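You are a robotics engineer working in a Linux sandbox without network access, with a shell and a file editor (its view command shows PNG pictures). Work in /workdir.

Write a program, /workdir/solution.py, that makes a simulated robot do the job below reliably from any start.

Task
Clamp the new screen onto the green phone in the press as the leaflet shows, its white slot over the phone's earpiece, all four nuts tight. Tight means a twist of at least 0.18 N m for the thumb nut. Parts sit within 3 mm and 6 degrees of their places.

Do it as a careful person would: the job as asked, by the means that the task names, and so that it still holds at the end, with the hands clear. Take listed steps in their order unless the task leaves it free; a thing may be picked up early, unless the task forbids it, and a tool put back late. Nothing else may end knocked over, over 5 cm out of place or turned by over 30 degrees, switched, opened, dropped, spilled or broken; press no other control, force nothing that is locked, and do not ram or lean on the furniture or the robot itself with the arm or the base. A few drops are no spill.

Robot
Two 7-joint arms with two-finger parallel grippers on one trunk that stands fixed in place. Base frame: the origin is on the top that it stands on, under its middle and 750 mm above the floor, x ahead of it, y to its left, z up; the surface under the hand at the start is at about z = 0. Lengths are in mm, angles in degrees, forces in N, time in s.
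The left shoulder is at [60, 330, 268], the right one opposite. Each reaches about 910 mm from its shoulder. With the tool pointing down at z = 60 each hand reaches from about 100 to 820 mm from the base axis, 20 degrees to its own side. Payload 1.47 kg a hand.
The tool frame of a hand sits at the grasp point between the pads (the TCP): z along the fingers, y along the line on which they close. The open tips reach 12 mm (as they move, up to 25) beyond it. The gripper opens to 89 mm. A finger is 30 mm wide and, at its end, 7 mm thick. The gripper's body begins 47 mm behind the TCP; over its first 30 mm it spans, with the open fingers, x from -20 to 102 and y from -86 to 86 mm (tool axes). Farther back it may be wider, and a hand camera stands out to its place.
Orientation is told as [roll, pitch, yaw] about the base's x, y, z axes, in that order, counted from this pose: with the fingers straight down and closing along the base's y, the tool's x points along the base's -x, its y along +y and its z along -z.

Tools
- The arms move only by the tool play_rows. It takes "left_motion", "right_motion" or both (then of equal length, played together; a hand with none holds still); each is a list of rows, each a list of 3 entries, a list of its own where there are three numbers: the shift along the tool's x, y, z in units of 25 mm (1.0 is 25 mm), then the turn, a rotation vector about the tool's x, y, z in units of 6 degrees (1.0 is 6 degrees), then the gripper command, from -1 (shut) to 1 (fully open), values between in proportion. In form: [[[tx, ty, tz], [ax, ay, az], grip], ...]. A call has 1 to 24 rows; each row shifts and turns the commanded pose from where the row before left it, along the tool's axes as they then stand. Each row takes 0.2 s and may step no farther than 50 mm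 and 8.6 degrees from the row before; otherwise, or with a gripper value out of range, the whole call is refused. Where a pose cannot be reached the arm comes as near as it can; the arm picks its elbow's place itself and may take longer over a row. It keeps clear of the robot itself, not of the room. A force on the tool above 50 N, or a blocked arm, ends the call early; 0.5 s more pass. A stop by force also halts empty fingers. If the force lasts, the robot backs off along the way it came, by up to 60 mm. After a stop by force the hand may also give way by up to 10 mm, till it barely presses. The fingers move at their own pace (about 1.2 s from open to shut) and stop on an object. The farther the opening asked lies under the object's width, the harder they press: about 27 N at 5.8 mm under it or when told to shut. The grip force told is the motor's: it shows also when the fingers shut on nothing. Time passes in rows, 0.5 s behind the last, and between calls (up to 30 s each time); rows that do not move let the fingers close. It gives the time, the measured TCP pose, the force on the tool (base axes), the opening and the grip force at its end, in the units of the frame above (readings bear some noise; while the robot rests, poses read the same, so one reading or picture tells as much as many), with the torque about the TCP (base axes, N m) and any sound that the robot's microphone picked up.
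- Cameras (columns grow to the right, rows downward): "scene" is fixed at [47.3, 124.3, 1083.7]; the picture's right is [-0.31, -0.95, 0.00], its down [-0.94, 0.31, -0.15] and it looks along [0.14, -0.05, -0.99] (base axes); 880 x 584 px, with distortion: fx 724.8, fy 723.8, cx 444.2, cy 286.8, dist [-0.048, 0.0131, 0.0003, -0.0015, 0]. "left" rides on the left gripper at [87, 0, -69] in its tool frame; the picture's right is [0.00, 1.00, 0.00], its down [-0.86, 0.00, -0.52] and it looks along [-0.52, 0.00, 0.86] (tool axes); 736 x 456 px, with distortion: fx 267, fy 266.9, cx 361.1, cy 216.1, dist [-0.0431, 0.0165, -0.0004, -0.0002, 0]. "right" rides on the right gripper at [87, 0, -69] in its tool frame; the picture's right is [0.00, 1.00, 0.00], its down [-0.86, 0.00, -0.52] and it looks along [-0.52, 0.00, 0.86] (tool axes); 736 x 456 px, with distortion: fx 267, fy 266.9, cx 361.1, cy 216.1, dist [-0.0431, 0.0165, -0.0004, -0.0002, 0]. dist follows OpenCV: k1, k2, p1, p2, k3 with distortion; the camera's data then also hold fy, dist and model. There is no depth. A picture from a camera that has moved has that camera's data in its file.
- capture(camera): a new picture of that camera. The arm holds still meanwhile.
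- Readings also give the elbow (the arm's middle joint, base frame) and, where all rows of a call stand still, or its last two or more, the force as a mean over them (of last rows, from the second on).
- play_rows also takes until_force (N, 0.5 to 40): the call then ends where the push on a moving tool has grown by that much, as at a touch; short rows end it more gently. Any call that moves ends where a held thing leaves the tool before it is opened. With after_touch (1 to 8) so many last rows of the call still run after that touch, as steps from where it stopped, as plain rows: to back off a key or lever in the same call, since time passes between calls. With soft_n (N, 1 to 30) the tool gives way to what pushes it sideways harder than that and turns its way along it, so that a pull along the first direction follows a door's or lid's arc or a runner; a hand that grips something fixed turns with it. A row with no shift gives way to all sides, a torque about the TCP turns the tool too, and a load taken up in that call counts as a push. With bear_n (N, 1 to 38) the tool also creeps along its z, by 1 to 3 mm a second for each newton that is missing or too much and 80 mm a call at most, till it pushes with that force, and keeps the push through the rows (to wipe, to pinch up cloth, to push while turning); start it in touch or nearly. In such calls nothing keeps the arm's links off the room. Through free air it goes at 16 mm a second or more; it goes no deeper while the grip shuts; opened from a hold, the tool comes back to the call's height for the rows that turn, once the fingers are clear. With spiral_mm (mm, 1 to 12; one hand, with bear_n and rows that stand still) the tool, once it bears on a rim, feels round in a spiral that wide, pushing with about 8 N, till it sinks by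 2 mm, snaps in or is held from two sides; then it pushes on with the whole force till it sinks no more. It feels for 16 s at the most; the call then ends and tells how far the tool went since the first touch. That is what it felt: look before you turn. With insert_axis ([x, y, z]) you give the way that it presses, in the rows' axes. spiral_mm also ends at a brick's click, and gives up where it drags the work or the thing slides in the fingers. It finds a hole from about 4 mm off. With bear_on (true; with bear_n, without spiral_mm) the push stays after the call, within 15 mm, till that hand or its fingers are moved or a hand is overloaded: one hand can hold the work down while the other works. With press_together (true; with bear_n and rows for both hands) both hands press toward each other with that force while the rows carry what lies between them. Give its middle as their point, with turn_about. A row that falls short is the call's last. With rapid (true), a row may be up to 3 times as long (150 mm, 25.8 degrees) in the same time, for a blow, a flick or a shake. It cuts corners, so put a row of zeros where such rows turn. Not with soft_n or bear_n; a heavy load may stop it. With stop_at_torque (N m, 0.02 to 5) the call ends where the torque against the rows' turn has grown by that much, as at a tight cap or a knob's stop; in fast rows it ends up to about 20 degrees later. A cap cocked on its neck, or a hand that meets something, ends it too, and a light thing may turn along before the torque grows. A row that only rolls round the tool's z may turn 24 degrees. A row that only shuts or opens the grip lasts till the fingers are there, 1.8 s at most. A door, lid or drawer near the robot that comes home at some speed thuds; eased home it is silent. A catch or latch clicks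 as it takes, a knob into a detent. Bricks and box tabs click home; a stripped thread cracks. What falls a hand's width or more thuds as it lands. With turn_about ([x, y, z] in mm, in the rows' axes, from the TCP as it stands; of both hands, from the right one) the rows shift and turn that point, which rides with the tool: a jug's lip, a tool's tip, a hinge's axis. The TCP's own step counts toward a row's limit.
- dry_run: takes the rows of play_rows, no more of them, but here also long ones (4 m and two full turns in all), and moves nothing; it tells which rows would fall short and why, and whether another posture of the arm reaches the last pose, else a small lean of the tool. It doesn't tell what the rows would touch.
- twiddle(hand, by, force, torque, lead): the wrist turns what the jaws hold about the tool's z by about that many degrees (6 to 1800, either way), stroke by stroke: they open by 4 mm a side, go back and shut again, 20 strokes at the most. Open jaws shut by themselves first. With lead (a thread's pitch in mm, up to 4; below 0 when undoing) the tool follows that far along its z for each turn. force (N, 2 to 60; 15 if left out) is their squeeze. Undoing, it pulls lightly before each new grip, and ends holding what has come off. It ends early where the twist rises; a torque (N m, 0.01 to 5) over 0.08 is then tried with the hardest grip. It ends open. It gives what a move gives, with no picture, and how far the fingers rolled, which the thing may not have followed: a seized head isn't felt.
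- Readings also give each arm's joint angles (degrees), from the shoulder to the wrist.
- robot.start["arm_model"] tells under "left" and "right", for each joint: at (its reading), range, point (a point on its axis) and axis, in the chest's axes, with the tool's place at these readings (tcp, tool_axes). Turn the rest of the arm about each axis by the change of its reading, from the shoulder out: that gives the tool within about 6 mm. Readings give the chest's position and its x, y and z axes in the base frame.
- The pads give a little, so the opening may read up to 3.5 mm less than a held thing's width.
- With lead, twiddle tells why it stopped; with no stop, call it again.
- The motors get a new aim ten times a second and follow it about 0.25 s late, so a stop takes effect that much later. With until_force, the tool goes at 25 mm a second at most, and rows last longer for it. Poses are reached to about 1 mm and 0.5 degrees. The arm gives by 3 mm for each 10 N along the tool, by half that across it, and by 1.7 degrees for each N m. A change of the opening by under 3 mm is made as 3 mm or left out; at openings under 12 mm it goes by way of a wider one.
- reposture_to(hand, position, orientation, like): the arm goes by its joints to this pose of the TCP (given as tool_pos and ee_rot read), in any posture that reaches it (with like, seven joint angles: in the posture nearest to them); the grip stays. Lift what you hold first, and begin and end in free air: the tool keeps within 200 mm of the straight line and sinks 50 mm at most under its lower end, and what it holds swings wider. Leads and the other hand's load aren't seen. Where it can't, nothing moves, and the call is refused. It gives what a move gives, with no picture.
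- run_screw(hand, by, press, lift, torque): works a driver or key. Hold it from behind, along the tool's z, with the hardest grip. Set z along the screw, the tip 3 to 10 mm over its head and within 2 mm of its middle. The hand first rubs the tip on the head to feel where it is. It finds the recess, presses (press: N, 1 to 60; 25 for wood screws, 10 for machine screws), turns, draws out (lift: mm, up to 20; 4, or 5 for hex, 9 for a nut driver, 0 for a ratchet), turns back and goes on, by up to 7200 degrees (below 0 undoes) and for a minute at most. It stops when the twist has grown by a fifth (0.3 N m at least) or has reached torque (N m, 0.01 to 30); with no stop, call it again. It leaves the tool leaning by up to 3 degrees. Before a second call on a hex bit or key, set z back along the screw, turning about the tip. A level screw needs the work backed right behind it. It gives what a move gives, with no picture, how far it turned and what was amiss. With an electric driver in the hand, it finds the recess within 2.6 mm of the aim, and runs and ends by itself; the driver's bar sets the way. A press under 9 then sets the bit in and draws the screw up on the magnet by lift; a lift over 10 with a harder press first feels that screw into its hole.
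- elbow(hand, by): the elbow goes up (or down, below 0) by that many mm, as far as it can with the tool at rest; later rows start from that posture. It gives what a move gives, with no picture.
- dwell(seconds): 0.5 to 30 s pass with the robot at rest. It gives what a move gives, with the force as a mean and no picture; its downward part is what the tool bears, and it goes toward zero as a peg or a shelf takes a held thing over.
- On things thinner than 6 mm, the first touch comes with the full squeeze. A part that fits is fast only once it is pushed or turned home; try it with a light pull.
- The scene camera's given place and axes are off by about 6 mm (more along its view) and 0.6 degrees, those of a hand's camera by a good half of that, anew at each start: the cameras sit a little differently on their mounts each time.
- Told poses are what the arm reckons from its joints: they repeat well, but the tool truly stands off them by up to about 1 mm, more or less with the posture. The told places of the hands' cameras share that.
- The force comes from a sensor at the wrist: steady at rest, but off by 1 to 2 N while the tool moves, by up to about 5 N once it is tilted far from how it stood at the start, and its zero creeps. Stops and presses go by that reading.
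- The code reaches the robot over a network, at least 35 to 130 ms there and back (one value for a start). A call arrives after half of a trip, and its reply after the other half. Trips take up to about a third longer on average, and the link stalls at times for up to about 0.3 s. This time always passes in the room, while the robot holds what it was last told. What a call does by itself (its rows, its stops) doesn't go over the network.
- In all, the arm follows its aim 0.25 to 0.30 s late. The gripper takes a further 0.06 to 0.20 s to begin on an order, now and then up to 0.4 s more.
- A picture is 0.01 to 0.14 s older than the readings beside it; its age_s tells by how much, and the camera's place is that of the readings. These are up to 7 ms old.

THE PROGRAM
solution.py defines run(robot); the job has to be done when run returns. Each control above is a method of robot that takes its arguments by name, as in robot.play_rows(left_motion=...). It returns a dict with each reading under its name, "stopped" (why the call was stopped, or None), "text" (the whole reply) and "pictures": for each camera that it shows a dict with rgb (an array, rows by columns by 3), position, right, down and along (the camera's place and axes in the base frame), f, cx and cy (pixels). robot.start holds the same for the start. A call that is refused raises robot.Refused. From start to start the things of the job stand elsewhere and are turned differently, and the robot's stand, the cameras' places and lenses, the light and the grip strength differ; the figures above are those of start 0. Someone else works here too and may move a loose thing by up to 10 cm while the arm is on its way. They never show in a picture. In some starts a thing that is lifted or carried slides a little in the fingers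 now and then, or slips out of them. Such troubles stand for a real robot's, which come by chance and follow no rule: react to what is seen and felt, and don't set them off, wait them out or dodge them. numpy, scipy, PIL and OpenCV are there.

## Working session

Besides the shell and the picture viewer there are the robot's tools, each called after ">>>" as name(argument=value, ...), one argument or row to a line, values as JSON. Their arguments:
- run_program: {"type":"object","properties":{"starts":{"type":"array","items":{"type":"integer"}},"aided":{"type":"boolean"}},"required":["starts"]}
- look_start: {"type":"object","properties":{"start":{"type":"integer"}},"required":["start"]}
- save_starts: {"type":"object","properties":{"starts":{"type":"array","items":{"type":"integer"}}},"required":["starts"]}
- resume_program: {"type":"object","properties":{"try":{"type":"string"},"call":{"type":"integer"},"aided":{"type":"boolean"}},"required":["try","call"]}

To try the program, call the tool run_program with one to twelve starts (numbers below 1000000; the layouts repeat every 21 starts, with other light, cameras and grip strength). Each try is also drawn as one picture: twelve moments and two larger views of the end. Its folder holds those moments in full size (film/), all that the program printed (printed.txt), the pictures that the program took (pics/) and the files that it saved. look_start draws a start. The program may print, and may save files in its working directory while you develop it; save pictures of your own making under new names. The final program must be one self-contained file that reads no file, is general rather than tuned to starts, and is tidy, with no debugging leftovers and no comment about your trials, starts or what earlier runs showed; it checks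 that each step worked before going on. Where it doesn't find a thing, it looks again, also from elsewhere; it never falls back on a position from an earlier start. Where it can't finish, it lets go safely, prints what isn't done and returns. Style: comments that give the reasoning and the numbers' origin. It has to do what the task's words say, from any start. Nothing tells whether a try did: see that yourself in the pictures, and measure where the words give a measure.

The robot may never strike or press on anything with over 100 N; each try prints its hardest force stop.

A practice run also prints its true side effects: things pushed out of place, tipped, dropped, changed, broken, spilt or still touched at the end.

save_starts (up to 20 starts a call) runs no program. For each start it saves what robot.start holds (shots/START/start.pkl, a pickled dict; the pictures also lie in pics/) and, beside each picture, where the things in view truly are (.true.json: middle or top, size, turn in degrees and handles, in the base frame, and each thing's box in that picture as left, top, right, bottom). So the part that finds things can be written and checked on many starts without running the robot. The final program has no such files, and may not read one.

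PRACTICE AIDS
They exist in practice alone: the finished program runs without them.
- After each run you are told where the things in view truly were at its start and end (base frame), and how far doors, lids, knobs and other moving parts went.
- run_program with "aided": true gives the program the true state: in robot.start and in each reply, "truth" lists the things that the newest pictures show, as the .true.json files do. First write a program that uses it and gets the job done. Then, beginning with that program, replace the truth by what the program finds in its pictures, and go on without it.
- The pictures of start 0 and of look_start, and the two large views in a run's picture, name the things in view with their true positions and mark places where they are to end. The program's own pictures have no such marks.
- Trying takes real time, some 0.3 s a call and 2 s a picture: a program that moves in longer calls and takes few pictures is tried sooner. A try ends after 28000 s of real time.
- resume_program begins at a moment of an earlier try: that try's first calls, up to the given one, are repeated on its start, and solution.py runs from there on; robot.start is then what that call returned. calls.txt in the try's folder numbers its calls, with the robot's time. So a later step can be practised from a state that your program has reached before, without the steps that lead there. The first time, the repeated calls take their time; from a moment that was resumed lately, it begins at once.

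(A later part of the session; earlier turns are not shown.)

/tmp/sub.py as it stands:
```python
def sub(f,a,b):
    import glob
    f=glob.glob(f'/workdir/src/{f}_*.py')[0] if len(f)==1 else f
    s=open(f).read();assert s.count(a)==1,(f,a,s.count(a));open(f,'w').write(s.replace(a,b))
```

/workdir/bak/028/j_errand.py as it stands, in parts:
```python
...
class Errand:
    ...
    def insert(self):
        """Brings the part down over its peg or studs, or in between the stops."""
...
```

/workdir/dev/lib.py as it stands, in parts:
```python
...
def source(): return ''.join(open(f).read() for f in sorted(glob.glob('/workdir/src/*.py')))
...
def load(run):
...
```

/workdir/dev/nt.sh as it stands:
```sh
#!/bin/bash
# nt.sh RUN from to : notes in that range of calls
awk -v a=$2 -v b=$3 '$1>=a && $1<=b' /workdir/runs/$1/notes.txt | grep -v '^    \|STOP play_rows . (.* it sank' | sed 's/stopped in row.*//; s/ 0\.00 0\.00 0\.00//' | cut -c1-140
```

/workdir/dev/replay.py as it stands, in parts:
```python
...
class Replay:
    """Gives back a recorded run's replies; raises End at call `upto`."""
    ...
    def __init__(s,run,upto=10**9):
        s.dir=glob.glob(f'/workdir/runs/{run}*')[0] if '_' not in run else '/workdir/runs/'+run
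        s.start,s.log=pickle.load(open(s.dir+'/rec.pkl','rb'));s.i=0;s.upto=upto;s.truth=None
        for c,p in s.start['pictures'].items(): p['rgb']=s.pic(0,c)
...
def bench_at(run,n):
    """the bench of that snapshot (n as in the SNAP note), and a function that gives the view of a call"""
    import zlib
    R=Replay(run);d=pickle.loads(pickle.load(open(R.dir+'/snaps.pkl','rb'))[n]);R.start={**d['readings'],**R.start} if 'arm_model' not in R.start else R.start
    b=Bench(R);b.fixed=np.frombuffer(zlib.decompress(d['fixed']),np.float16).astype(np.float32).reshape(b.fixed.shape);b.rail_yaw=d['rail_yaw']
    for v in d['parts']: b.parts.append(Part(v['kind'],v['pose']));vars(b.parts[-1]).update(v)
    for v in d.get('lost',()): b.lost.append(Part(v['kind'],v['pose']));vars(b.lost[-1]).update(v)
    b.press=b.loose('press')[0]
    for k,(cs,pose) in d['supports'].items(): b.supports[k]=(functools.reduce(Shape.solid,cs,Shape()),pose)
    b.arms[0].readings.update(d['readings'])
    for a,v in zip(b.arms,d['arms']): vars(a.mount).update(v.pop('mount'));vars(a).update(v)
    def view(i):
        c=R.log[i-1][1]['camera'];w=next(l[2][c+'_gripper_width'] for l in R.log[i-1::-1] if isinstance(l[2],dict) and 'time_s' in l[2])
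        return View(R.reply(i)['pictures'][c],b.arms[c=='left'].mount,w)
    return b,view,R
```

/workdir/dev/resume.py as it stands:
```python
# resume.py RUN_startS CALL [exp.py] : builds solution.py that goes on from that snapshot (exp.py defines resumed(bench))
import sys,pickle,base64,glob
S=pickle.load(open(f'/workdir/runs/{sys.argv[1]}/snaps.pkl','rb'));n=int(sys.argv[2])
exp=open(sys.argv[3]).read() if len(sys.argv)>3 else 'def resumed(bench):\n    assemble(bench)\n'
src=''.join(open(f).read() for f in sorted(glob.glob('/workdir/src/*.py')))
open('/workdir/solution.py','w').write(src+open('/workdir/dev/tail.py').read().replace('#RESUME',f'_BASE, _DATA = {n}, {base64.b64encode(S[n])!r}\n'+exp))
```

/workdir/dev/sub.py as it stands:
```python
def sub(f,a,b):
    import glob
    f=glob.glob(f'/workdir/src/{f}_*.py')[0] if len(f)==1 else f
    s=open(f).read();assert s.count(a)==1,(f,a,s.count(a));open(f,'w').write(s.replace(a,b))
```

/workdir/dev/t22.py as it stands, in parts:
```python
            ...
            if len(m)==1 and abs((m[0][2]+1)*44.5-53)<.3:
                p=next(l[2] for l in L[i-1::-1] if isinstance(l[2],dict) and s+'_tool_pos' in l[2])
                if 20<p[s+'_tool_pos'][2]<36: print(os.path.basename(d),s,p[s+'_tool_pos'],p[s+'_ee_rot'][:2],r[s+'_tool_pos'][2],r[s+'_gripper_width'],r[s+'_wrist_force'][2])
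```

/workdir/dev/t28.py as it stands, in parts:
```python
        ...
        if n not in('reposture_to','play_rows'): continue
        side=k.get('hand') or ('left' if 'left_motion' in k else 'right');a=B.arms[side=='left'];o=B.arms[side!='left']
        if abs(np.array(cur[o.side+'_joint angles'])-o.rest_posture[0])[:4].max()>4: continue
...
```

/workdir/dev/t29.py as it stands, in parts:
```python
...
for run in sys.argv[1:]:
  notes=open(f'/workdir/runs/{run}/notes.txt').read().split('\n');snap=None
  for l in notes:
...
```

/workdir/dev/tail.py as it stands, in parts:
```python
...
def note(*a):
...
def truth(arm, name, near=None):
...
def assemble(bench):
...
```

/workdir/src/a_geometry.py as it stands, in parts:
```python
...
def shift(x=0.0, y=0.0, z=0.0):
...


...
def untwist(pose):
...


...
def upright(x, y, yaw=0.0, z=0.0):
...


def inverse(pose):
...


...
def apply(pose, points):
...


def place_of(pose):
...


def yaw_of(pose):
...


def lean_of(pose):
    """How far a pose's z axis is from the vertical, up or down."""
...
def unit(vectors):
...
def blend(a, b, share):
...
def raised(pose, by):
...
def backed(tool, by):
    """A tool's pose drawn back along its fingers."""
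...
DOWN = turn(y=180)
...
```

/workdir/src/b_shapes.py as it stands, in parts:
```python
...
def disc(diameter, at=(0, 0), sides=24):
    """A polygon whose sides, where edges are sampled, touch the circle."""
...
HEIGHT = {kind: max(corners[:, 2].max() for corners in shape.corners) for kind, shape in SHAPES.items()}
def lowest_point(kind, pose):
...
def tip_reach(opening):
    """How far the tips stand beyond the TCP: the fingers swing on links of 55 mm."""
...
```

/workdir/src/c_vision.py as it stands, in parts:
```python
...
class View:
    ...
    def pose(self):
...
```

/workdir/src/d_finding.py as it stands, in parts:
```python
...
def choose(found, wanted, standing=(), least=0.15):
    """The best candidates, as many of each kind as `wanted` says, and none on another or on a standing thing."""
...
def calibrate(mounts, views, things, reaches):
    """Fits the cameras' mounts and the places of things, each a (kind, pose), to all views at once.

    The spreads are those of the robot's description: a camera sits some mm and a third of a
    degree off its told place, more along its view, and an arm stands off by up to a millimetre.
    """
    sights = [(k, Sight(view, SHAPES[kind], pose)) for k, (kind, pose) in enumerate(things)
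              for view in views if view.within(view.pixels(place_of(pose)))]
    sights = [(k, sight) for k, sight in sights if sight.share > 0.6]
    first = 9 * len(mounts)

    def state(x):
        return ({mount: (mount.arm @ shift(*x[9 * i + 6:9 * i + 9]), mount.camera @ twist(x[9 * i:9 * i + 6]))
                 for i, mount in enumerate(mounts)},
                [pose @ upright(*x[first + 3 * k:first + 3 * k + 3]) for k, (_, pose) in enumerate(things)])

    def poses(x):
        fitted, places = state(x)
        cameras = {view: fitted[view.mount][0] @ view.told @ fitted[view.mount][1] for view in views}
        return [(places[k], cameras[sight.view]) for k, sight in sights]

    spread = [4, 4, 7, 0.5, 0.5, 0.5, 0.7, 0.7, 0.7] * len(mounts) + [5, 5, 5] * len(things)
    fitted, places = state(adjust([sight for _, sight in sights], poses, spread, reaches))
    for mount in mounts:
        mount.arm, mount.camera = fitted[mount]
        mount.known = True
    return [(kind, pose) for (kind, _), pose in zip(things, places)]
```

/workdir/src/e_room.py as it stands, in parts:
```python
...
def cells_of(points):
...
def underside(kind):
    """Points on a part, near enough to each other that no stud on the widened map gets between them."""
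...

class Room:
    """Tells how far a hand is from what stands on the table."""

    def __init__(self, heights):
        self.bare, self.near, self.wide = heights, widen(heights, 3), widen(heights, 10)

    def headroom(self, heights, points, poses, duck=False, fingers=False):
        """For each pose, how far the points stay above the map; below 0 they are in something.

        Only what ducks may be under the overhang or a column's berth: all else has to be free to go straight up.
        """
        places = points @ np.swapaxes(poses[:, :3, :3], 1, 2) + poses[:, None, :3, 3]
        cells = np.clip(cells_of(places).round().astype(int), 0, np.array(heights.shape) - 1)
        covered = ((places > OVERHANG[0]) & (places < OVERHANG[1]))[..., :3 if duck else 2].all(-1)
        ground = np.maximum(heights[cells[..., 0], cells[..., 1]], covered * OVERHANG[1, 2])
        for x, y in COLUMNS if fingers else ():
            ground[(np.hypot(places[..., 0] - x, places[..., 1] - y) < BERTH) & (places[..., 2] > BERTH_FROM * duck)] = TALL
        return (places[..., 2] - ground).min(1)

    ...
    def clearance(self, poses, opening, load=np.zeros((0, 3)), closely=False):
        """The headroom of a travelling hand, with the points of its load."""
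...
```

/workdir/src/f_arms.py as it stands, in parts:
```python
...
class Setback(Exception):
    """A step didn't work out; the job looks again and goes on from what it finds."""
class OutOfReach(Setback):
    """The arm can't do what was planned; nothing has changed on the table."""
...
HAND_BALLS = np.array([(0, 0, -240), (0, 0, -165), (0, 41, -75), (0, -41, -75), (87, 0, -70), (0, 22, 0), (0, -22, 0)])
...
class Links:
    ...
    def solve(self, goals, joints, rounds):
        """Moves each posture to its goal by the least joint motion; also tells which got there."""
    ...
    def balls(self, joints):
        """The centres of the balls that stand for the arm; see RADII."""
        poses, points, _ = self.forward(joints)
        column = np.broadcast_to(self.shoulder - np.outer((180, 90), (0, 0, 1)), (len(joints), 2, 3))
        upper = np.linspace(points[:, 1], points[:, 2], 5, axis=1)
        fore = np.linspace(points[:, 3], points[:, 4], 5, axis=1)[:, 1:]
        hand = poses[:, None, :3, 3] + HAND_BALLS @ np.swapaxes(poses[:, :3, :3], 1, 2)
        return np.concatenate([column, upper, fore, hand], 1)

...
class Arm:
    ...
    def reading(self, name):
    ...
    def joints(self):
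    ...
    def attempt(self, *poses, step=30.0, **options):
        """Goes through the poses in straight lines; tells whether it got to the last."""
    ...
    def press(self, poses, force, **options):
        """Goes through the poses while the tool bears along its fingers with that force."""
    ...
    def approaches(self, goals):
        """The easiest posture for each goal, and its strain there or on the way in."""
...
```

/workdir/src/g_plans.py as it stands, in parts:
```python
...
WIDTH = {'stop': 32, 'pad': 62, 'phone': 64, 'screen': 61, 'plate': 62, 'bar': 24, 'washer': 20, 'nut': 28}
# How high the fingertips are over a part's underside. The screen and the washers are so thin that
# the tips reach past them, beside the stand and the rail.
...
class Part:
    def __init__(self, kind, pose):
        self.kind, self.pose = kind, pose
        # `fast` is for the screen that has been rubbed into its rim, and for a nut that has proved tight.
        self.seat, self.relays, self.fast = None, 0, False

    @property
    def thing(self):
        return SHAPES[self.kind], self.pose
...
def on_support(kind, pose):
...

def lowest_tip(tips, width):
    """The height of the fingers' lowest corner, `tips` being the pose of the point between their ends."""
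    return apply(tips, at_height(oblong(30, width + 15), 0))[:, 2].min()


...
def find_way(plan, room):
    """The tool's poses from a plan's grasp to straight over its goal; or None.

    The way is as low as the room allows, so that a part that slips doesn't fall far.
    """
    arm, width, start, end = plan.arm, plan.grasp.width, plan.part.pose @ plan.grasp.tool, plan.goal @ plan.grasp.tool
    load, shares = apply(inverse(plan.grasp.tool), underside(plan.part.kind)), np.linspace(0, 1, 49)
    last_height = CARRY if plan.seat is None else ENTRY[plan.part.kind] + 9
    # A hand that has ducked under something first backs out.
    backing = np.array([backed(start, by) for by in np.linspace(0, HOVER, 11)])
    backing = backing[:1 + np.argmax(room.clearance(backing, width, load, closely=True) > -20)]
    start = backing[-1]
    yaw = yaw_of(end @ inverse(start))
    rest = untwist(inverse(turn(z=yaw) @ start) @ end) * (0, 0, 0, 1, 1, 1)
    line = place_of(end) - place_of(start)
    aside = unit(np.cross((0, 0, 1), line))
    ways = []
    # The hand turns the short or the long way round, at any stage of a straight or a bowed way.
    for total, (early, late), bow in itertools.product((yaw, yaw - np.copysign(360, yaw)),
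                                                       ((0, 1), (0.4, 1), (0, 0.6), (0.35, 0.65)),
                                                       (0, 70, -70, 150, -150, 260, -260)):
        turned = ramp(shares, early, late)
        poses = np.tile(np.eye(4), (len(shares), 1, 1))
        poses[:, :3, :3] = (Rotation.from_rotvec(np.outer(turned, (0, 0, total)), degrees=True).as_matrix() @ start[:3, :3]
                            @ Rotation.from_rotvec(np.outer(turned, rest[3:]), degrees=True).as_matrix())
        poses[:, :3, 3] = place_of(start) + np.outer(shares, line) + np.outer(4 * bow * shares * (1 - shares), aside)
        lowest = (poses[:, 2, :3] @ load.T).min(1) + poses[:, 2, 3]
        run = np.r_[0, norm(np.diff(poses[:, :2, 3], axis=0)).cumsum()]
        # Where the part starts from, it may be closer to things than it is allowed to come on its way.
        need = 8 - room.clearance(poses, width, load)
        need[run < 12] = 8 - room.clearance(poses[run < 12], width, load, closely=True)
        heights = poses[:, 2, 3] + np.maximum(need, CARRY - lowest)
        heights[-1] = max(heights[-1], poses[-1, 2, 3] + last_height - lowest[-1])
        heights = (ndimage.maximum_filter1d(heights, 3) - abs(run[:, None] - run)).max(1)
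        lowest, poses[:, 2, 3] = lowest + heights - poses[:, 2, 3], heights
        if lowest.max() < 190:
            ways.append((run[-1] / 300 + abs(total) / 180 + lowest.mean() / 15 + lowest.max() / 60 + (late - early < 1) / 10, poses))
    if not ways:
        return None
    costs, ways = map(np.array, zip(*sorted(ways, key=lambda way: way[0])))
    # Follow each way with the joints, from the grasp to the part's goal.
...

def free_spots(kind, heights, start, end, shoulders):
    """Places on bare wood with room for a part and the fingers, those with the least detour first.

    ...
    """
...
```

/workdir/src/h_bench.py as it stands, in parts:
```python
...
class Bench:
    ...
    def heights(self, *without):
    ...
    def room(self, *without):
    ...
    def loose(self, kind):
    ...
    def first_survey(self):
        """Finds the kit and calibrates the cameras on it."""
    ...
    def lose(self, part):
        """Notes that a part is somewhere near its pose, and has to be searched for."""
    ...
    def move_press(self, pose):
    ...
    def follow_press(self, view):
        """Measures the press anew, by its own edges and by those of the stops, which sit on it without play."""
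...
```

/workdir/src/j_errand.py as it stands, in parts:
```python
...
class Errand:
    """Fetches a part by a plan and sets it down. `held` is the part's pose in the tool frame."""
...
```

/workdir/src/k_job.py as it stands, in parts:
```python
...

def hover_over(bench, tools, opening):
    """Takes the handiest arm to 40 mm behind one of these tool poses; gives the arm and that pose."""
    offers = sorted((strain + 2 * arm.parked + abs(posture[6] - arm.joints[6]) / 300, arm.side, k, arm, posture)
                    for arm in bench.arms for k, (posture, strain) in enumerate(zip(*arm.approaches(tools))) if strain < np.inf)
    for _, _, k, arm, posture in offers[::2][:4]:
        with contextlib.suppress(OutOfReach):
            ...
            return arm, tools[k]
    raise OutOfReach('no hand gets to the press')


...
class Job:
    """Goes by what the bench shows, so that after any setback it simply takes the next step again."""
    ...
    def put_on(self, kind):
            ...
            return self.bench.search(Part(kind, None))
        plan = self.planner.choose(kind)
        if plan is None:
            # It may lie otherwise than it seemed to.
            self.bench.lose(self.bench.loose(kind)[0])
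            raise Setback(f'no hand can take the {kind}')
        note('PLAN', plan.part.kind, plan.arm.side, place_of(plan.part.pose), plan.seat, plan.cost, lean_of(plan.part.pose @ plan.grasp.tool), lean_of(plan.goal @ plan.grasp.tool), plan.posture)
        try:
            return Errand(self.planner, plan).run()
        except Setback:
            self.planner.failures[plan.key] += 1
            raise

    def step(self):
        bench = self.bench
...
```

View /tmp/v.png

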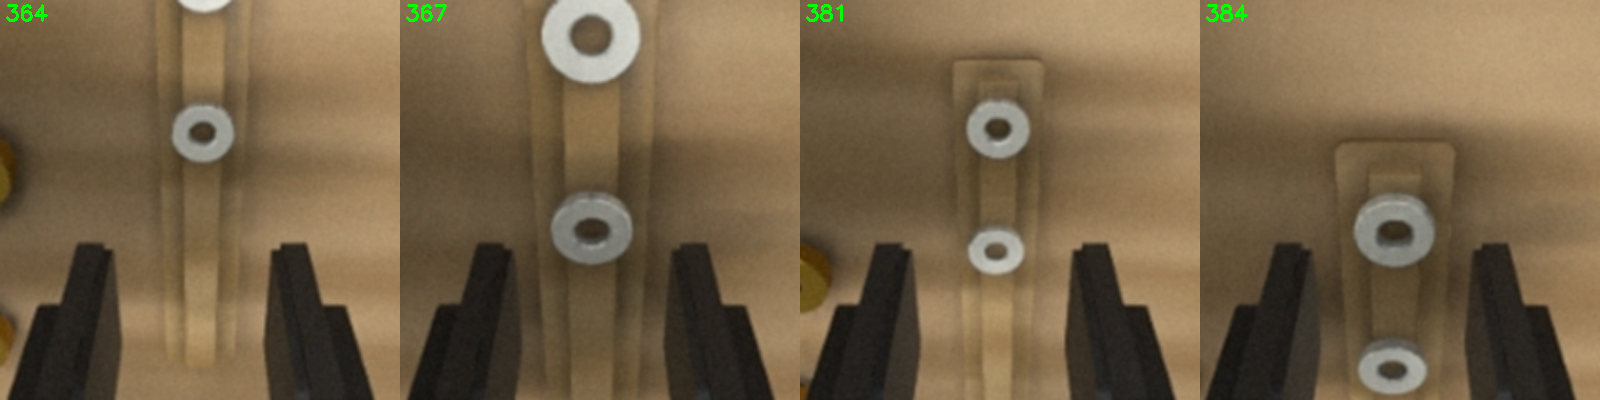

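```bash
cd /workdir/dev; export OMP_NUM_THREADS=1; cat > t30.py <<'E'
from replay import *
import re
for d in sorted(glob.glob('/workdir/runs/03[5-9]_start*')):
    S=pickle.load(open(d+'/snaps.pkl','rb'));s=pickle.loads(S[max(S)]);out=[]
    notes=open(d+'/notes.txt').read().split('\n');side=None;z={'right':[],'left':[]};ag={'right':[],'left':[]};dn={'right':[],'left':[]};t=''
    for l in notes:
        w=l.replace('[',' ').replace(']',' ').split()
        if len(w)>3 and w[1]=='PLAN': side=w[3];kind=w[2]
        if len(w)>3 and w[1]=='NUT': break
        if len(w)>3 and w[1]=='press' and side: z[side].append(float(w[5]));ag[side].append(float(w[6]))
        if len(w)>3 and w[1]=='spiral' and kind in('stop',): dn[side].append(float(w[4]))
        if len(w)>2 and w[1]=='touch': t=w[2]
    for a,n in zip(s['arms'],('right','left')):
        m=a['mount'];out.append('%s arm%s cam%s pz %.1f ag %.2f'%(n[0],place_of(m['arm']).round(1),place_of(m['camera']).round(1),np.median(z[n] or [9]),np.median(ag[n] or [0])))
    print(d[-3:],' | '.join(out),'touch',t)
E
python3 t30.py
```

```text
148 r arm[ 1.2 -0.3 -0.2] cam[ 0.1 -0.3  1.5] pz 0.2 ag 0.68 | l arm[-0.9  0.2 -1.3] cam[-0.   4.5 -0.7] pz 0.7 ag 0.68 touch -1.0
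159 r arm[-0.2 -0.7 -0.5] cam[-1.3  1.5 -0.8] pz -0.4 ag 0.69 | l arm[ 0.2  0.7 -0.5] cam[ 0.3 -0.9  4.1] pz 0.2 ag 0.69 touch -0.32
165 r arm[ 0.4  0.4 -0.4] cam[ 0.9  1.1 -3.4] pz 0.3 ag 0.76 | l arm[-0.3 -0.  -1.3] cam[2.9 1.3 1.9] pz 0.1 ag 0.76 touch 0.55
210 r arm[ 0.4  0.7 -0.8] cam[-0.6 -0.  -6.1] pz -0.1 ag 0.74 | l arm[-0.3 -0.5 -1.6] cam[-0.1 -2.9  4.5] pz -0.6 ag 0.68 touch -0.56
212 r arm[-0.2  0.2 -0.4] cam[ 2.4  2.7 -4.1] pz -0.1 ag 0.80 | l arm[ 0.1 -0.3 -0.6] cam[-0.7  1.1 -3.8] pz 0.1 ag 0.71 touch 0.01
213 r arm[-0.7  0.3 -0.3] cam[ 5.  -0.4  4.1] pz -0.6 ag 0.72 | l arm[ 0.4 -0.1 -1. ] cam[-2.1 -0.9  0.5] pz -0.4 ag 0.71 touch 0.96
214 r arm[ 0.7  0.2 -1. ] cam[2.1 0.4 4.1] pz 0.1 ag 0.75 | l arm[-0.3  0.1 -1. ] cam[ 3.5  4.8 -1.9] pz 0.3 ag 0.66 touch 1.1
217 r arm[-0.3  0.1 -0.6] cam[-0.9 -1.5  1.7] pz 0.3 ag 0.78 | l arm[ 0.4  0.  -1.3] cam[ 5.1  2.5 -0.5] pz 0.3 ag 0.75 touch 0.53
218 r arm[ 0.3  0.3 -0.4] cam[-1.6  1.6  2.2] pz -0.3 ag 0.77 | l arm[-0.4 -0.1 -1.4] cam[ 1.8 -1.3 -0.7] pz -0.5 ag 0.81 touch 0.75
219 r arm[ 0.6  0.5 -0.7] cam[-1.3  1.5  0.3] pz 0.1 ag 0.76 | l arm[-0.4 -0.2 -1.5] cam[  1.    0.7 -10.8] pz 0.8 ag 0.81 touch 
220 r arm[ 0.5  0.6 -2.4] cam[ 1.6  0.6 -5.9] pz 0.0 ag 0.74 | l arm[-0.2 -0.6 -1.3] cam[ 4.6  2.  -4.1] pz 0.9 ag 0.64 touch -0.25
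223 r arm[0.  0.2 0.2] cam[1.5 2.1 7.2] pz -0.1 ag 0.64 | l arm[ 0.3  0.2 -1.7] cam[3.5 6.4 0.4] pz 0.1 ag 0.66 touch 1.4
225 r arm[-0.6 -0.3 -0.9] cam[-1.   0.3 -1.2] pz -0.1 ag 0.80 | l arm[ 0.6  0.2 -0.6] cam[-0.3  2.9 -3.2] pz -0.4 ag 0.78 touch 0.78
229 r arm[-0.2 -0.1 -0.1] cam[-0.6  2.3  2.7] pz -0.4 ag 0.79 | l arm[ 0.1  0.1 -0.7] cam[-2.   0.4 -2.8] pz 0.4 ag 0.77 touch -1.6
```

```bash
cd /workdir/dev; export OMP_NUM_THREADS=1; cat > t31.py <<'E'
from replay import *
import re
for d in sorted(glob.glob('/workdir/runs/03[5-9]_start*')):
    S=pickle.load(open(d+'/snaps.pkl','rb'));s=pickle.loads(S[max(S)]);out=[]
    st,log=pickle.load(open(d+'/rec.pkl','rb'))
    notes=open(d+'/notes.txt').read().split('\n');res={'right':[],'left':[]};rub=''
    for l in notes:
        w=l.replace('[',' ').replace(']',' ').split()
        if len(w)>3 and w[1]=='PLAN': side=w[3];kind=w[2]
        if len(w)>3 and w[1]=='spiral' and kind in('stop','bar') and float(w[4])<3: res[side].append(float(w[4]))
        if len(w)>2 and w[1]=='rubbed':
            n,k,r=log[int(w[0])-1];sd='left' if 'left_motion' in k else 'right';rub='%s %s told tip %.1f'%(sd[0],w[2],r[sd+'_tool_pos'][2]-tip_reach(30))
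    print(d[-3:],[(round(a['mount']['arm'][2,3],1).item(),round(a['skew'][2,3],1).item()) for a in s['arms']],rub)
E
python3 t31.py; grep -n "def test\|calibrate" t*.py | head
```

```text
148 [(-0.2, -0.1), (-1.3, -0.5)] l -0.21 told tip 28.8
159 [(-0.5, 0.3), (-0.5, -0.0)] l -0.12 told tip 28.3
165 [(-0.4, 0.2), (-1.3, -0.3)] l 0.85 told tip 28.2
210 [(-0.8, 0.4), (-1.6, -0.6)] l 0.14 told tip 28.5
212 [(-0.4, 0.2), (-0.6, -0.5)] l -0.09 told tip 28.4
213 [(-0.3, 0.3), (-1.0, -0.3)] l 0.76 told tip 28.3
214 [(-1.0, -0.1), (-1.0, -0.2)] l 1.0 told tip 28.4
217 [(-0.6, 0.2), (-1.3, -0.4)] l 1.0 told tip 28.0
218 [(-0.4, 0.2), (-1.4, -0.7)] l 0.65 told tip 28.2
219 [(-0.7, -0.3), (-1.5, 0.5)] 
220 [(-2.4, 0.3), (-1.3, -0.5)] l -0.35 told tip 28.9
223 [(0.2, 0.4), (-1.7, 0.6)] l 1.3 told tip 28.4
225 [(-0.9, 0.6), (-0.6, -0.2)] l 0.78 told tip 27.8
229 [(-0.1, 0.2), (-0.7, -0.7)] l -0.58 told tip 28.4
t3.py:3:def calibrate(views,mounts,parts,reaches):
t3.py:17:    p=calibrate(V,m.values(),tr,(8,6,4,3,2));p=calibrate(V,m.values(),p,(2,1.5,1.5))
t6.py:16:    calibrate(list(m.values()),V,c,(8,6,4,3,2,1.5))
t6.py:18:    th=calibrate(list(m.values()),V,s,(3,2,1.5))
```

```bash
cd /workdir/dev; export OMP_NUM_THREADS=1; cat > t32.py <<'E'
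# calibration variants, judged on later close views of the press
from replay import *
import inspect,lib
src=source();a=src.index('def calibrate');code=src[a:src.index('\n\n\n',a)]
for run in sys.argv[1:]:
    notes=open(f'/workdir/runs/{run}/notes.txt').read().split('\n')
    R=Replay(run);b=Bench(R);keep=[];cal=lib.calibrate
    def spy(m,v,t,r): keep.append((list(v),t,r));return cal(m,v,t,r)
    lib.calibrate=spy;b.first_survey();lib.calibrate=cal
    tests=[];snap=None
    for l in notes:
        w=l.split()
        if len(w)>2 and w[1]=='SNAP': snap=int(w[2])
        if len(w)>2 and w[1]=='press': tests.append((snap,int(w[0])))
    T=[]
    for s,n in tests[::2]:
        B,view,_=bench_at(run,s);T.append((B,view(n),B.press.pose.copy()))
    line=[]
    for name,sp in (('A','0.7, 0.7, 0.7]'),('B','0.7, 0.7, 0]')):
        g=dict(vars(lib));exec(code.replace('0.7, 0.7, 0.7]',sp),g);ms=[x.mount for x in b.arms]
        for m in ms: m.arm,m.camera=np.eye(4),np.eye(4)
        for v,t,r in keep: g['calibrate'](ms,v,t,r)
        res={0:[],1:[]}
        for B,v,p in T:
            k=int(v.mount is B.arms[1].mount);v.mount.arm,v.mount.camera=ms[k].arm,ms[k].camera;B.move_press(p)
            lib.note=lambda *a:res[k].append((a[2],a[3]))
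            try: B.follow_press(v)
            except Setback: pass
        lib.note=lambda *a:0
        line.append(name+' '+' '.join('[%.1f %.1f pz %.1f~%.1f ag %.2f]'%(ms[k].arm[2,3],ms[k].camera[2,3],np.mean(res[k],0)[0],np.std(res[k],0)[0],np.mean(res[k],0)[1]) for k in res if res[k]))
    print(run[-3:],' | '.join(line),flush=True)
E
(python3 t32.py 037_start220 037_start223 037_start219 036_start210 037_start217 > /tmp/a.txt 2>&1 & python3 t32.py 036_start214 037_start218 037_start229 035_start148 036_start213 > /tmp/b.txt 2>&1; wait); cat /tmp/a.txt /tmp/b.txt
```

```text
220 A [-2.4 -5.9 pz 0.0~0.0 ag 0.70] [-1.3 -4.1 pz 0.8~0.5 ag 0.59] | B [0.0 -3.7 pz 0.1~0.0 ag 0.70] [0.0 -2.9 pz 0.8~0.6 ag 0.59]
223 A [0.2 7.3 pz -0.0~0.4 ag 0.61] [-1.8 0.4 pz 0.2~0.4 ag 0.62] | B [0.0 7.1 pz -0.0~0.4 ag 0.61] [0.0 2.0 pz 0.1~0.4 ag 0.62]
219 A [-0.7 0.3 pz -0.2~0.5 ag 0.66] [-1.5 -10.8 pz 0.9~0.1 ag 0.79] | B [0.0 1.0 pz -0.3~0.5 ag 0.67] [0.0 -9.4 pz 0.7~0.1 ag 0.79]
210 A [-0.8 -6.1 pz -0.3~0.7 ag 0.64] [-1.6 4.5 pz -0.7~0.4 ag 0.63] | B [0.0 -5.3 pz -0.4~0.7 ag 0.65] [0.0 6.1 pz -0.7~0.4 ag 0.63]
217 A [-0.6 1.7 pz 0.2~0.1 ag 0.74] [-1.3 -0.5 pz 0.2~0.4 ag 0.67] | B [0.0 2.2 pz 0.1~0.1 ag 0.75] [0.0 0.7 pz 0.1~0.4 ag 0.67]
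214 A [-1.0 4.1 pz 0.1~0.1 ag 0.71] [-1.0 -1.9 pz 0.3~0.3 ag 0.61] | B [0.0 5.0 pz 0.1~0.1 ag 0.71] [0.0 -1.0 pz 0.3~0.3 ag 0.61]
218 A [-0.4 2.2 pz -0.3~0.2 ag 0.72] [-1.4 -0.7 pz -0.4~0.3 ag 0.71] | B [0.0 2.6 pz -0.3~0.2 ag 0.72] [0.0 0.7 pz -0.4~0.4 ag 0.70]
229 A [-0.1 2.7 pz -0.4~0.2 ag 0.76] [-0.7 -2.8 pz 0.3~0.3 ag 0.68] | B [0.0 2.7 pz -0.4~0.2 ag 0.76] [0.0 -2.2 pz 0.3~0.3 ag 0.68]
148 A [-0.2 1.5 pz 0.3~0.3 ag 0.70] [-1.3 -0.8 pz 0.6~0.5 ag 0.61] | B [0.0 1.7 pz 0.2~0.3 ag 0.70] [0.0 0.5 pz 0.5~0.5 ag 0.61]
213 A [-0.3 4.1 pz -0.6~0.2 ag 0.72] [-1.0 0.5 pz -0.5~0.3 ag 0.65] | B [0.0 4.3 pz -0.6~0.2 ag 0.72] [0.0 1.4 pz -0.5~0.3 ag 0.65]
```

```bash
cd /workdir; python3 - <<'E'
import sys; sys.path.insert(0,'dev')
from sub import sub
sub('d','''    degree off its told place, more along its view, and an arm stands off by up to a millimetre.
''','''    degree off its told place, more along its view, and an arm stands off by up to a millimetre.
    Pictures can't tell an arm's height from its camera's place along the view, so that is taken as told.
''')
sub('d','0.7, 0.7, 0.7]','0.7, 0.7, 0]')
sub('e','''class Room:
    """Tells how far''','''def placed(points, poses):
    """The points in each of the poses."""
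    return points @ np.swapaxes(poses[:, :3, :3], 1, 2) + poses[:, None, :3, 3]


def heights_at(heights, places):
    cells = np.clip(cells_of(places).round().astype(int), 0, np.array(heights.shape) - 1)
    return heights[cells[..., 0], cells[..., 1]]


class Room:
    """Tells how far''')
sub('e','''        places = points @ np.swapaxes(poses[:, :3, :3], 1, 2) + poses[:, None, :3, 3]
        cells = np.clip(cells_of(places).round().astype(int), 0, np.array(heights.shape) - 1)
        covered''','''        places = placed(points, poses)
        covered''')
sub('e','np.maximum(heights[cells[..., 0], cells[..., 1]], covered','np.maximum(heights_at(heights, places), covered')
sub('f','hand = poses[:, None, :3, 3] + HAND_BALLS @ np.swapaxes(poses[:, :3, :3], 1, 2)\n        return np.concatenate([column, upper, fore, hand], 1)','return np.concatenate([column, upper, fore, placed(HAND_BALLS, poses)], 1)')
sub('g','The way is as low as the room allows, so that a part that slips doesn\'t fall far.','The way is as low as the room allows, and over bare wood where it can be, so that a part that falls does no harm.')
sub('g','(0, 70, -70, 150, -150, 260, -260)','(0, 35, -35, 70, -70, 110, -110, 170, -170, 260, -260)')
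sub('g','''            ways.append((run[-1] / 300 + abs(total) / 180 + lowest.mean() / 15 + lowest.max() / 60 + (late - early < 1) / 10, poses))''',
'''            over_things = (heights_at(room.wide, placed(load, poses)) > 0).mean(1)[1:] @ np.diff(run)
            ways.append((run[-1] / 300 + over_things / 25 + abs(total) / 180 + (late - early < 1) / 10
                         + lowest.mean() / 15 + lowest.max() / 60, poses))''')
sub('g','''        self.seat, self.relays, self.fast = None, 0, False
''','''        self.seat, self.relays, self.fast = None, 0, False
        # Whether it has proved to lie so that it can't be grasped.
        self.stubborn = False
''')
sub('g','''def lowest_tip(''','''def propped(kind, pose):
    """Whether a part has fallen on something, or leans on it."""
    return not on_support(kind, pose) and (lean_of(pose) > 2 or lowest_point(kind, pose) > 1)


def lowest_tip(''')
sub('g','''def free_spots(''','''def slides(kind, pose, room):
    """The shifts that take a flat part to bare wood with room for the fingers: first those that go
    downhill and cross least. None runs it further into anything."""
    points, level = underside(kind) * (1, 1, 0), upright(*place_of(pose)[:2], yaw_of(pose))
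    roomy = np.r_[points, points * (1, 1 + 20 / WIDTH[kind], 0)]
    found = []
    for way in unit(disc(1)):
        poses = np.array([shift(*by * way) @ level for by in range(0, 170, 5)])
        under = heights_at(room.near, placed(points, poses)).mean(1)
        clear = [k for k in np.flatnonzero(room.headroom(room.wide, roomy, poses) >= 0) if k >= 6]
        if clear and under[:clear[0]].max() < under[0] + 1:
            found.append((under[:clear[0]].sum() + clear[0] - 40 * way @ pose[:2, 2], 5 * clear[0] * way))
    return [shift(*by) for _, by in sorted(found, key=lambda entry: entry[0])]


def free_spots(''')
sub('k','''def hover_over(bench, tools, opening):
    """Takes the handiest arm to 40 mm behind one of these tool poses; gives the arm and that pose."""
    offers = sorted((strain + 2 * arm.parked + abs(posture[6] - arm.joints[6]) / 300, arm.side, k, arm, posture)
                    for arm in bench.arms for k, (posture, strain) in enumerate(zip(*arm.approaches(tools))) if strain < np.inf)
    for _, _, k, arm, posture in offers[::2][:4]:''','''def hover_over(bench, tools, opening, onward=np.eye(4)):
    """Takes the handiest arm to 40 mm behind one of these tool poses, from which it can also make the
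    onward motion; gives the arm and that pose."""
    offers = []
    for arm in bench.arms if len(tools) else ():
        postures, strains = arm.approaches(tools)
        moved, reached = arm.links.solve(onward @ tools, postures, 8)
        strains = np.maximum(strains, np.where(reached, arm.links.strain(moved, arm.strangers), np.inf))
        offers += [(strain + 2 * arm.parked + abs(posture[6] - arm.joints[6]) / 300, k, arm, posture)
                   for k, (posture, strain) in enumerate(zip(postures, strains)) if strain < np.inf]
    for _, k, arm, posture in sorted(offers, key=lambda offer: offer[0])[::2][:4]:''')
sub('k',"raise OutOfReach('no hand gets to the press')\n",'''raise OutOfReach('no hand gets there')


def slide_clear(bench, part):
    """A flat part that leans on something, or lies close by it, offers the pads too little of its edges.
    The fingertips bear on its lower half and draw it onto bare wood."""
    room, part.stubborn = bench.room(part), False
    downhill = unit(part.pose[:2, 2]) * min(lean_of(part.pose), WIDTH[part.kind] / 5)
    top = apply(shift(*downhill) @ part.pose, (0, 0, HEIGHT[part.kind]))
    tools = np.array([upright(*top[:2], yaw_of(part.pose) + yaw, top[2]) @ DOWN @ shift(z=-tip_reach(30)) for yaw in (90, -90)])
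    for slide in slides(part.kind, part.pose, room)[:6]:
        free = np.all([room.clearance(blend(np.eye(4), slide, share) @ tools, 30, closely=True) > -12 for share in (0, 0.5, 1)], 0)
        with contextlib.suppress(OutOfReach):
            arm, tool = hover_over(bench, tools[free], 30, slide)
            arm.attempt(raised(tool, -3), step=3, until_force=2)
            arm.press([arm.aim] * 4, 5)
            note('SLIDE', part.kind, place_of(slide), untwist(inverse(tool) @ arm.pose)[2], truth(arm, part.kind))
            arm.press([blend(arm.aim, slide @ arm.aim, share) for share in np.linspace(0, 1, 24)], 5)
            note('slid', place_of(arm.pose), arm.reading('wrist_force'), truth(arm, part.kind), truth(arm, 'screen'))
            arm.attempt(backed(arm.aim, 40))
            part.pose = slide @ part.pose
            return bench.lose(part)
    raise Setback(f'the {part.kind} can be neither grasped nor slid clear')
''')
sub('k','''        plan = self.planner.choose(kind)
        if plan is None:
            # It may lie otherwise than it seemed to.
            self.bench.lose(self.bench.loose(kind)[0])
            raise''','''        for part in self.bench.loose(kind):
            if part.stubborn and kind in FLAT:
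                return slide_clear(self.bench, part)
        plan = self.planner.choose(kind)
        if plan is None:
            # It may also lie otherwise than it seemed to.
            part.stubborn = True
            self.bench.lose(part)
            raise''')
sub('k','''        try:
            return Errand(self.planner, plan).run()
        except Setback:
            self.planner.failures[plan.key] += 1
            raise
''','''        was_propped = propped(kind, plan.part.pose)
        try:
            return Errand(self.planner, plan).run()
        except Setback:
            self.planner.failures[plan.key] += 1
            plan.part.stubborn = was_propped and propped(kind, plan.part.pose)
            raise
''')
sub('g','# How high the fingertips','FLAT = (\'pad\', \'phone\', \'screen\', \'plate\', \'bar\')\n# How high the fingertips')
E
cat > dev/e_stub.py <<'E'
def resumed(bench):
    for p in bench.loose('phone'): p.stubborn=True
    keep=Job.undone
    Job.undone=lambda self:(u for u in keep(self) if u[0] in('phone','screen'))
    assemble(bench)
E
grep SNAP runs/037_start219/notes.txt | sed -n '12,22p' | tr '\n' ';'; python3 dev/resume.py 037_start219 219 dev/e_stub.py 2>&1 | tail -1; grep -n "REFOUND" runs/037_start219/notes.txt | head -3
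```

```text
214 SNAP 214;221 SNAP 221;232 SNAP 232;240 SNAP 240;251 SNAP 251;259 SNAP 259;270 SNAP 270;278 SNAP 278;289 SNAP 289;297 SNAP 297;308 SNAP 308;KeyError: 219
100:204 REFOUND phone [331 469 15.0] 5.6 None 0.51 []
109:221 REFOUND phone [316 469 9.5] 17.5 None 0.77 []
119:240 REFOUND phone [307 469 8.0] 14.8 None 0.77 []
```

```bash
cd /workdir; python3 - <<'E'
import sys; sys.path.insert(0,'dev')
from sub import sub
sub('g','''        under = heights_at(room.near, placed(points, poses)).mean(1)
''','''        under = heights_at(room.near, placed(points, poses)).mean(1)
        taller = (heights_at(room.wide, placed(points, poses)) > apply(pose, points)[:, 2].max() + 2).mean(1)
''')
sub('g','under[:clear[0]].max() < under[0] + 1:','under[:clear[0]].max() < under[0] + 1 and taller[:clear[0]].max() < taller[0] + 0.04:')
E
python3 dev/resume.py 037_start219 221 dev/e_stub.py
```

```text
(no output)
```

>>> resume_program(
  try="037_start219",
  call=221,
  aided=true,
)

```text
start 219: the program ran to its end; ended at 1111 s after 427 calls; force stops 0; side effects: none; picture: runs/038_start219/film.png
truly, at the start (base frame, mm): press base middle [344.0, 258.0, 32.0], turned -91.0 degrees; corner stop middle [196.0, 163.0, 10.0], turned -136.0 degrees; corner stop middle [450.0, 246.0, 10.0], turned -70.0 degrees; corner stop middle [159.0, 299.0, 10.0], turned -76.0 degrees; corner stop middle [230.0, 226.0, 10.0], turned 7.0 degrees; silicone pad middle [506.0, -65.0, 3.0], turned -131.0 degrees; screenless phone middle [189.0, 500.0, 4.0], turned 115.0 degrees; new screen middle [354.0, 480.0, 13.0], turned -90.0 degrees; press plate middle [515.0, 549.0, 5.0], turned 157.0 degrees; clamp bar middle [422.0, 130.0, 6.0], turned -87.0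 degrees; clamp bar middle [325.0, 62.0, 6.0], turned -87.0 degrees; thick washer middle [245.0, 3.0, 12.0], turned -87.0 degrees; thick washer middle [292.0, 3.0, 12.0], turned -90.0 degrees; thick washer middle [342.0, 3.0, 12.0], turned -90.0 degrees; thick washer middle [392.0, 3.0, 12.0], turned -90.0 degrees; thumb nut middle [96.0, 41.0, 8.0], turned 138.0 degrees
truly, at the end (base frame, mm): press base middle [344.0, 258.0, 32.0], turned -91.0 degrees; corner stop middle [310.0, 191.0, 24.0], turned 178.0 degrees; corner stop middle [378.0, 324.0, 24.0], turned -1.0 degrees; corner stop middle [313.0, 326.0, 24.0], turned 88.0 degrees; corner stop middle [375.0, 189.0, 24.0], turned -91.0 degrees; silicone pad middle [344.0, 259.0, 17.0], turned -92.0 degrees; screenless phone middle [344.0, 257.0, 24.0], turned 89.0 degrees; new screen middle [324.0, 481.0, 10.0], turned -90.0 degrees; press plate middle [515.0, 549.0, 5.0], turned 157.0 degrees; clamp bar middle [422.0, 130.0, 6.0], turned -87.0 degrees; clamp bar middle [325.0, 62.0, 6.0], turned -87.0 degrees; thick washer middle [245.0, 3.0, 12.0], turned -87.0 degrees; thick washer middle [292.0, 3.0, 12.0], turned -90.0 degrees; thick washer middle [342.0, 3.0, 12.0], turned -90.0 degrees; thick washer middle [392.0, 3.0, 12.0], turned -90.0 degrees; thumb nut middle [96.0, 41.0, 8.0], turned 138.0 degrees
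Not done (the screen can be neither grasped nor slid clear): 1 screen to put on
```

```bash
cd /workdir; dev/nt.sh 038_start219 221 430 | grep -v 'SNAP\|follow' | cut -c1-170 | head -70
```

```text
226 SLIDE phone [-50 0.00 0.00] 4.1 [[[315 469 13.0] 17 -1.0]]
227 slid [252 470 31] [1.4 -1.3 7.6] [[[269 470 5.0] 3 0.00]] [[[327 480 11.0] 19 0.00]]
236 sightings [0.48 272 470 2.1 5.1] [0.00 78 320 0.00 0.00] [0.00 342 328 8.2 9.2]
257 sightings [0.77 267 470 0.00 0.00] [0.24 493 -683 0.00 0.00] [0.12 -28 7.3 12.9 12.8]
264 sightings [0.43 271 470 0.00 0.00] [0.00 78 321 0.00 0.00] [0.00 342 328 7.6 10.6]
273 sightings [0.00 413 -499 0.00 0.00] [0.00 569 -630 0.00 0.00] [0.00 346 258 20.0 0.00]
282 sightings [0.00 344 258 16.8 0.00]
282 SETBACK a phone is nowhere to be seen
306 sightings [0.81 266 471 0.00 0.00] [0.13 524 -663 -1.9 42] [0.11 306 -221 7.9 41]
312 sightings [0.49 272 470 2.1 5.2] [0.00 78 321 0.00 0.00] [0.00 341 338 3.0 30]
323 sightings [0.10 462 -667 37 53] [0.00 393 -522 29 26] [0.00 588 -629 0.00 0.00]
338 sightings [0.00 308 -220 19.2 20] [0.00 262 -373 0.00 0.00] [0.00 437 -327 5.3 9.3]
338 SETBACK a phone is nowhere to be seen
362 sightings [0.09 305 -220 11.3 37] [0.00 266 477 0.00 0.00] [0.00 488 -684 0.00 0.00]
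374 sightings [0.00 406 -413 0.00 0.00] [0.00 332 -264 0.00 0.00] [0.00 263 -378 0.00 0.00]
381 sightings [0.38 272 470 0.00 0.00] [0.00 77 326 0.09 16.9] [0.00 340 333 10.2 15.6]
390 sightings [0.00 428 -503 28 16.4] [0.00 581 -629 0.00 0.00] [0.00 591 -549 0.00 0.00]
390 SETBACK a phone is nowhere to be seen
411 sightings [0.54 272 470 0.00 0.00] [0.22 494 -688 0.00 0.00] [0.03 -34 1.8 7.2 18.1]
417 sightings [0.47 270 470 0.00 0.00] [0.00 81 324 -0.53 14.4] [0.00 348 333 -1.3 28]
426 sightings [0.00 574 -631 0.00 0.00] [0.00 408 -496 0.00 0.00] [0.00 575 -549 0.00 0.00]
```

```bash
cd /workdir; dev/nt.sh 038_start219 427 900 | grep -v 'SNAP\|follow' | cut -c1-170 | uniq -f1 | head -50; tail -1 runs/038_start219/notes.txt; ls runs/038_start219/pics | head -3;  ls runs/038_start219/pics | wc -l
```

```text
435 sightings [0.00 344 258 16.6 0.00]
435 SETBACK a phone is nowhere to be seen
459 sightings [0.10 527 -667 -0.88 39] [0.00 272 477 0.00 0.00] [0.00 306 -215 0.00 0.00]
468 sightings [0.00 421 -497 0.00 0.00] [0.00 595 -631 0.00 0.00] [0.00 602 -541 37 18.3]
475 sightings [0.52 272 470 2.0 5.1] [0.00 79 319 0.00 0.00] [0.00 342 331 14.0 0.00]
475 REFOUND phone [272 470 2.0] 5.1 None 0.52 [[[267 470 6.0] 3 0.00]]
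475 PLAN phone left [272 470 2.0] None 11.7 15.4 15.0 [-52 -19.2 28 173 46 35 23]
484 SETBACK the phone is not where it was
491 sightings [0.44 271 470 5.2 4.4] [0.00 79 318 0.00 0.00] [0.00 346 333 -7.8 35]
513 sightings [0.12 306 -220 10.7 36] [0.00 266 477 0.00 0.00] [0.00 489 -686 -4.7 60]
521 sightings [0.03 265 -380 3.0 45] [0.00 311 -215 0.00 0.00] [0.00 438 -326 3.6 14.2]
530 sightings [0.52 272 470 1.4 5.0] [0.00 80 321 0.00 0.00] [0.00 342 328 12.3 4.1]
530 REFOUND phone [272 470 1.4] 5.0 None 0.52 [[[267 470 6.0] 3 0.00]]
530 SETBACK the phone can be neither grasped nor slid clear
530 PLAN phone left [272 470 1.4] None 13.4 15.2 15.0 [-40 -18.1 14.6 174 40 32 -152]
540 SETBACK the left hand did not get where it should (
548 sightings [0.49 271 470 0.00 0.00] [0.00 79 317 0.00 0.00] [0.00 343 324 10.6 3.7]
568 sightings [0.38 276 470 22 3.9] [0.23 494 -689 0.00 0.00] [0.11 -47 8.7 0.00 0.00]
576 sightings [0.52 274 471 2.0 4.7] [0.00 78 330 0.00 0.00] [0.00 343 326 9.9 3.6]
576 REFOUND phone [274 471 2.0] 4.7 None 0.52 [[[269 470 6.0] 3 0.00]]
581 SLIDE phone [-42 74 0.00] 3.5 [[[269 470 6.0] 3 0.00]]
582 slid [227 544 29] [0.60 -1.5 5.7] [[[228 539 4.0] 0 0.00]] [[[324 481 10.0] 18 0.00]]
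591 sightings [0.82 228 539 0.00 0.00] [0.00 328 480 1.2 11.3] [0.00 75 331 0.00 0.00]
591 REFOUND phone [228 539 0.00] 0.00 None 0.82 [[[228 539 4.0] 0 0.00]]
591 PLAN phone left [228 539 0.00] 0 2.4 0.00 0.00 [-51 -7.8 -1.3 168 -0.52 19.6 -142]
600 grip 0.10 [-0.40 0.10 0.40]
603 held [-0.22 0.15 0.45 -0.55 0.54 -0.09] 0.80
603 press [-0.27 0.77 0.18] 0.22 0.82
605 held [-0.19 0.16 0.41 -0.32 0.49 -0.07] 0.81
605 press [-0.26 -0.13 -0.02] 0.86 0.80
607 down [-0.02 0.29 0.56] [0.00 0.40 0.20] True
610 press [-0.52 -0.03 -0.11] 0.42 0.79
610 placed [-1.3 0.46 0.39 -0.39 -0.10 -0.05] 0.89
610 SETBACK no hand can take the screen
617 sightings [0.81 325 481 10.1 17.3] [0.02 346 331 12.0 0.00] [0.00 344 256 26 0.00]
617 REFOUND screen [325 481 10.1] 17.3 None 0.81 [[[324 481 10.0] 18 0.00]]
617 SETBACK the screen can be neither grasped nor slid clear
617 SETBACK no hand can take the screen
623 sightings [0.83 325 481 9.9 17.5] [0.03 345 331 12.0 0.00] [0.00 344 256 26 0.00]
623 REFOUND screen [325 481 9.9] 17.5 None 0.83 [[[324 481 10.0] 18 0.00]]
623 SETBACK the screen can be neither grasped nor slid clear
623 SETBACK no hand can take the screen
629 sightings [0.84 325 481 10.0 17.6] [0.03 346 325 11.1 15.4] [0.00 344 256 25 0.00]
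629 REFOUND screen [325 481 10.0] 17.6 None 0.84 [[[324 481 10.0] 18 0.00]]
629 SETBACK the screen can be neither grasped nor slid clear
629 SETBACK no hand can take the screen
635 sightings [0.82 325 481 10.1 18.1] [0.00 346 322 10.8 20] [0.00 344 256 25 0.00]
635 REFOUND screen [325 481 10.1] 18.1 None 0.82 [[[324 481 10.0] 18 0.00]]
635 SETBACK the screen can be neither grasped nor slid clear
635 SETBACK no hand can take the screen
cpu 71
255_left.json
255_left.png
267_left.json
310
```

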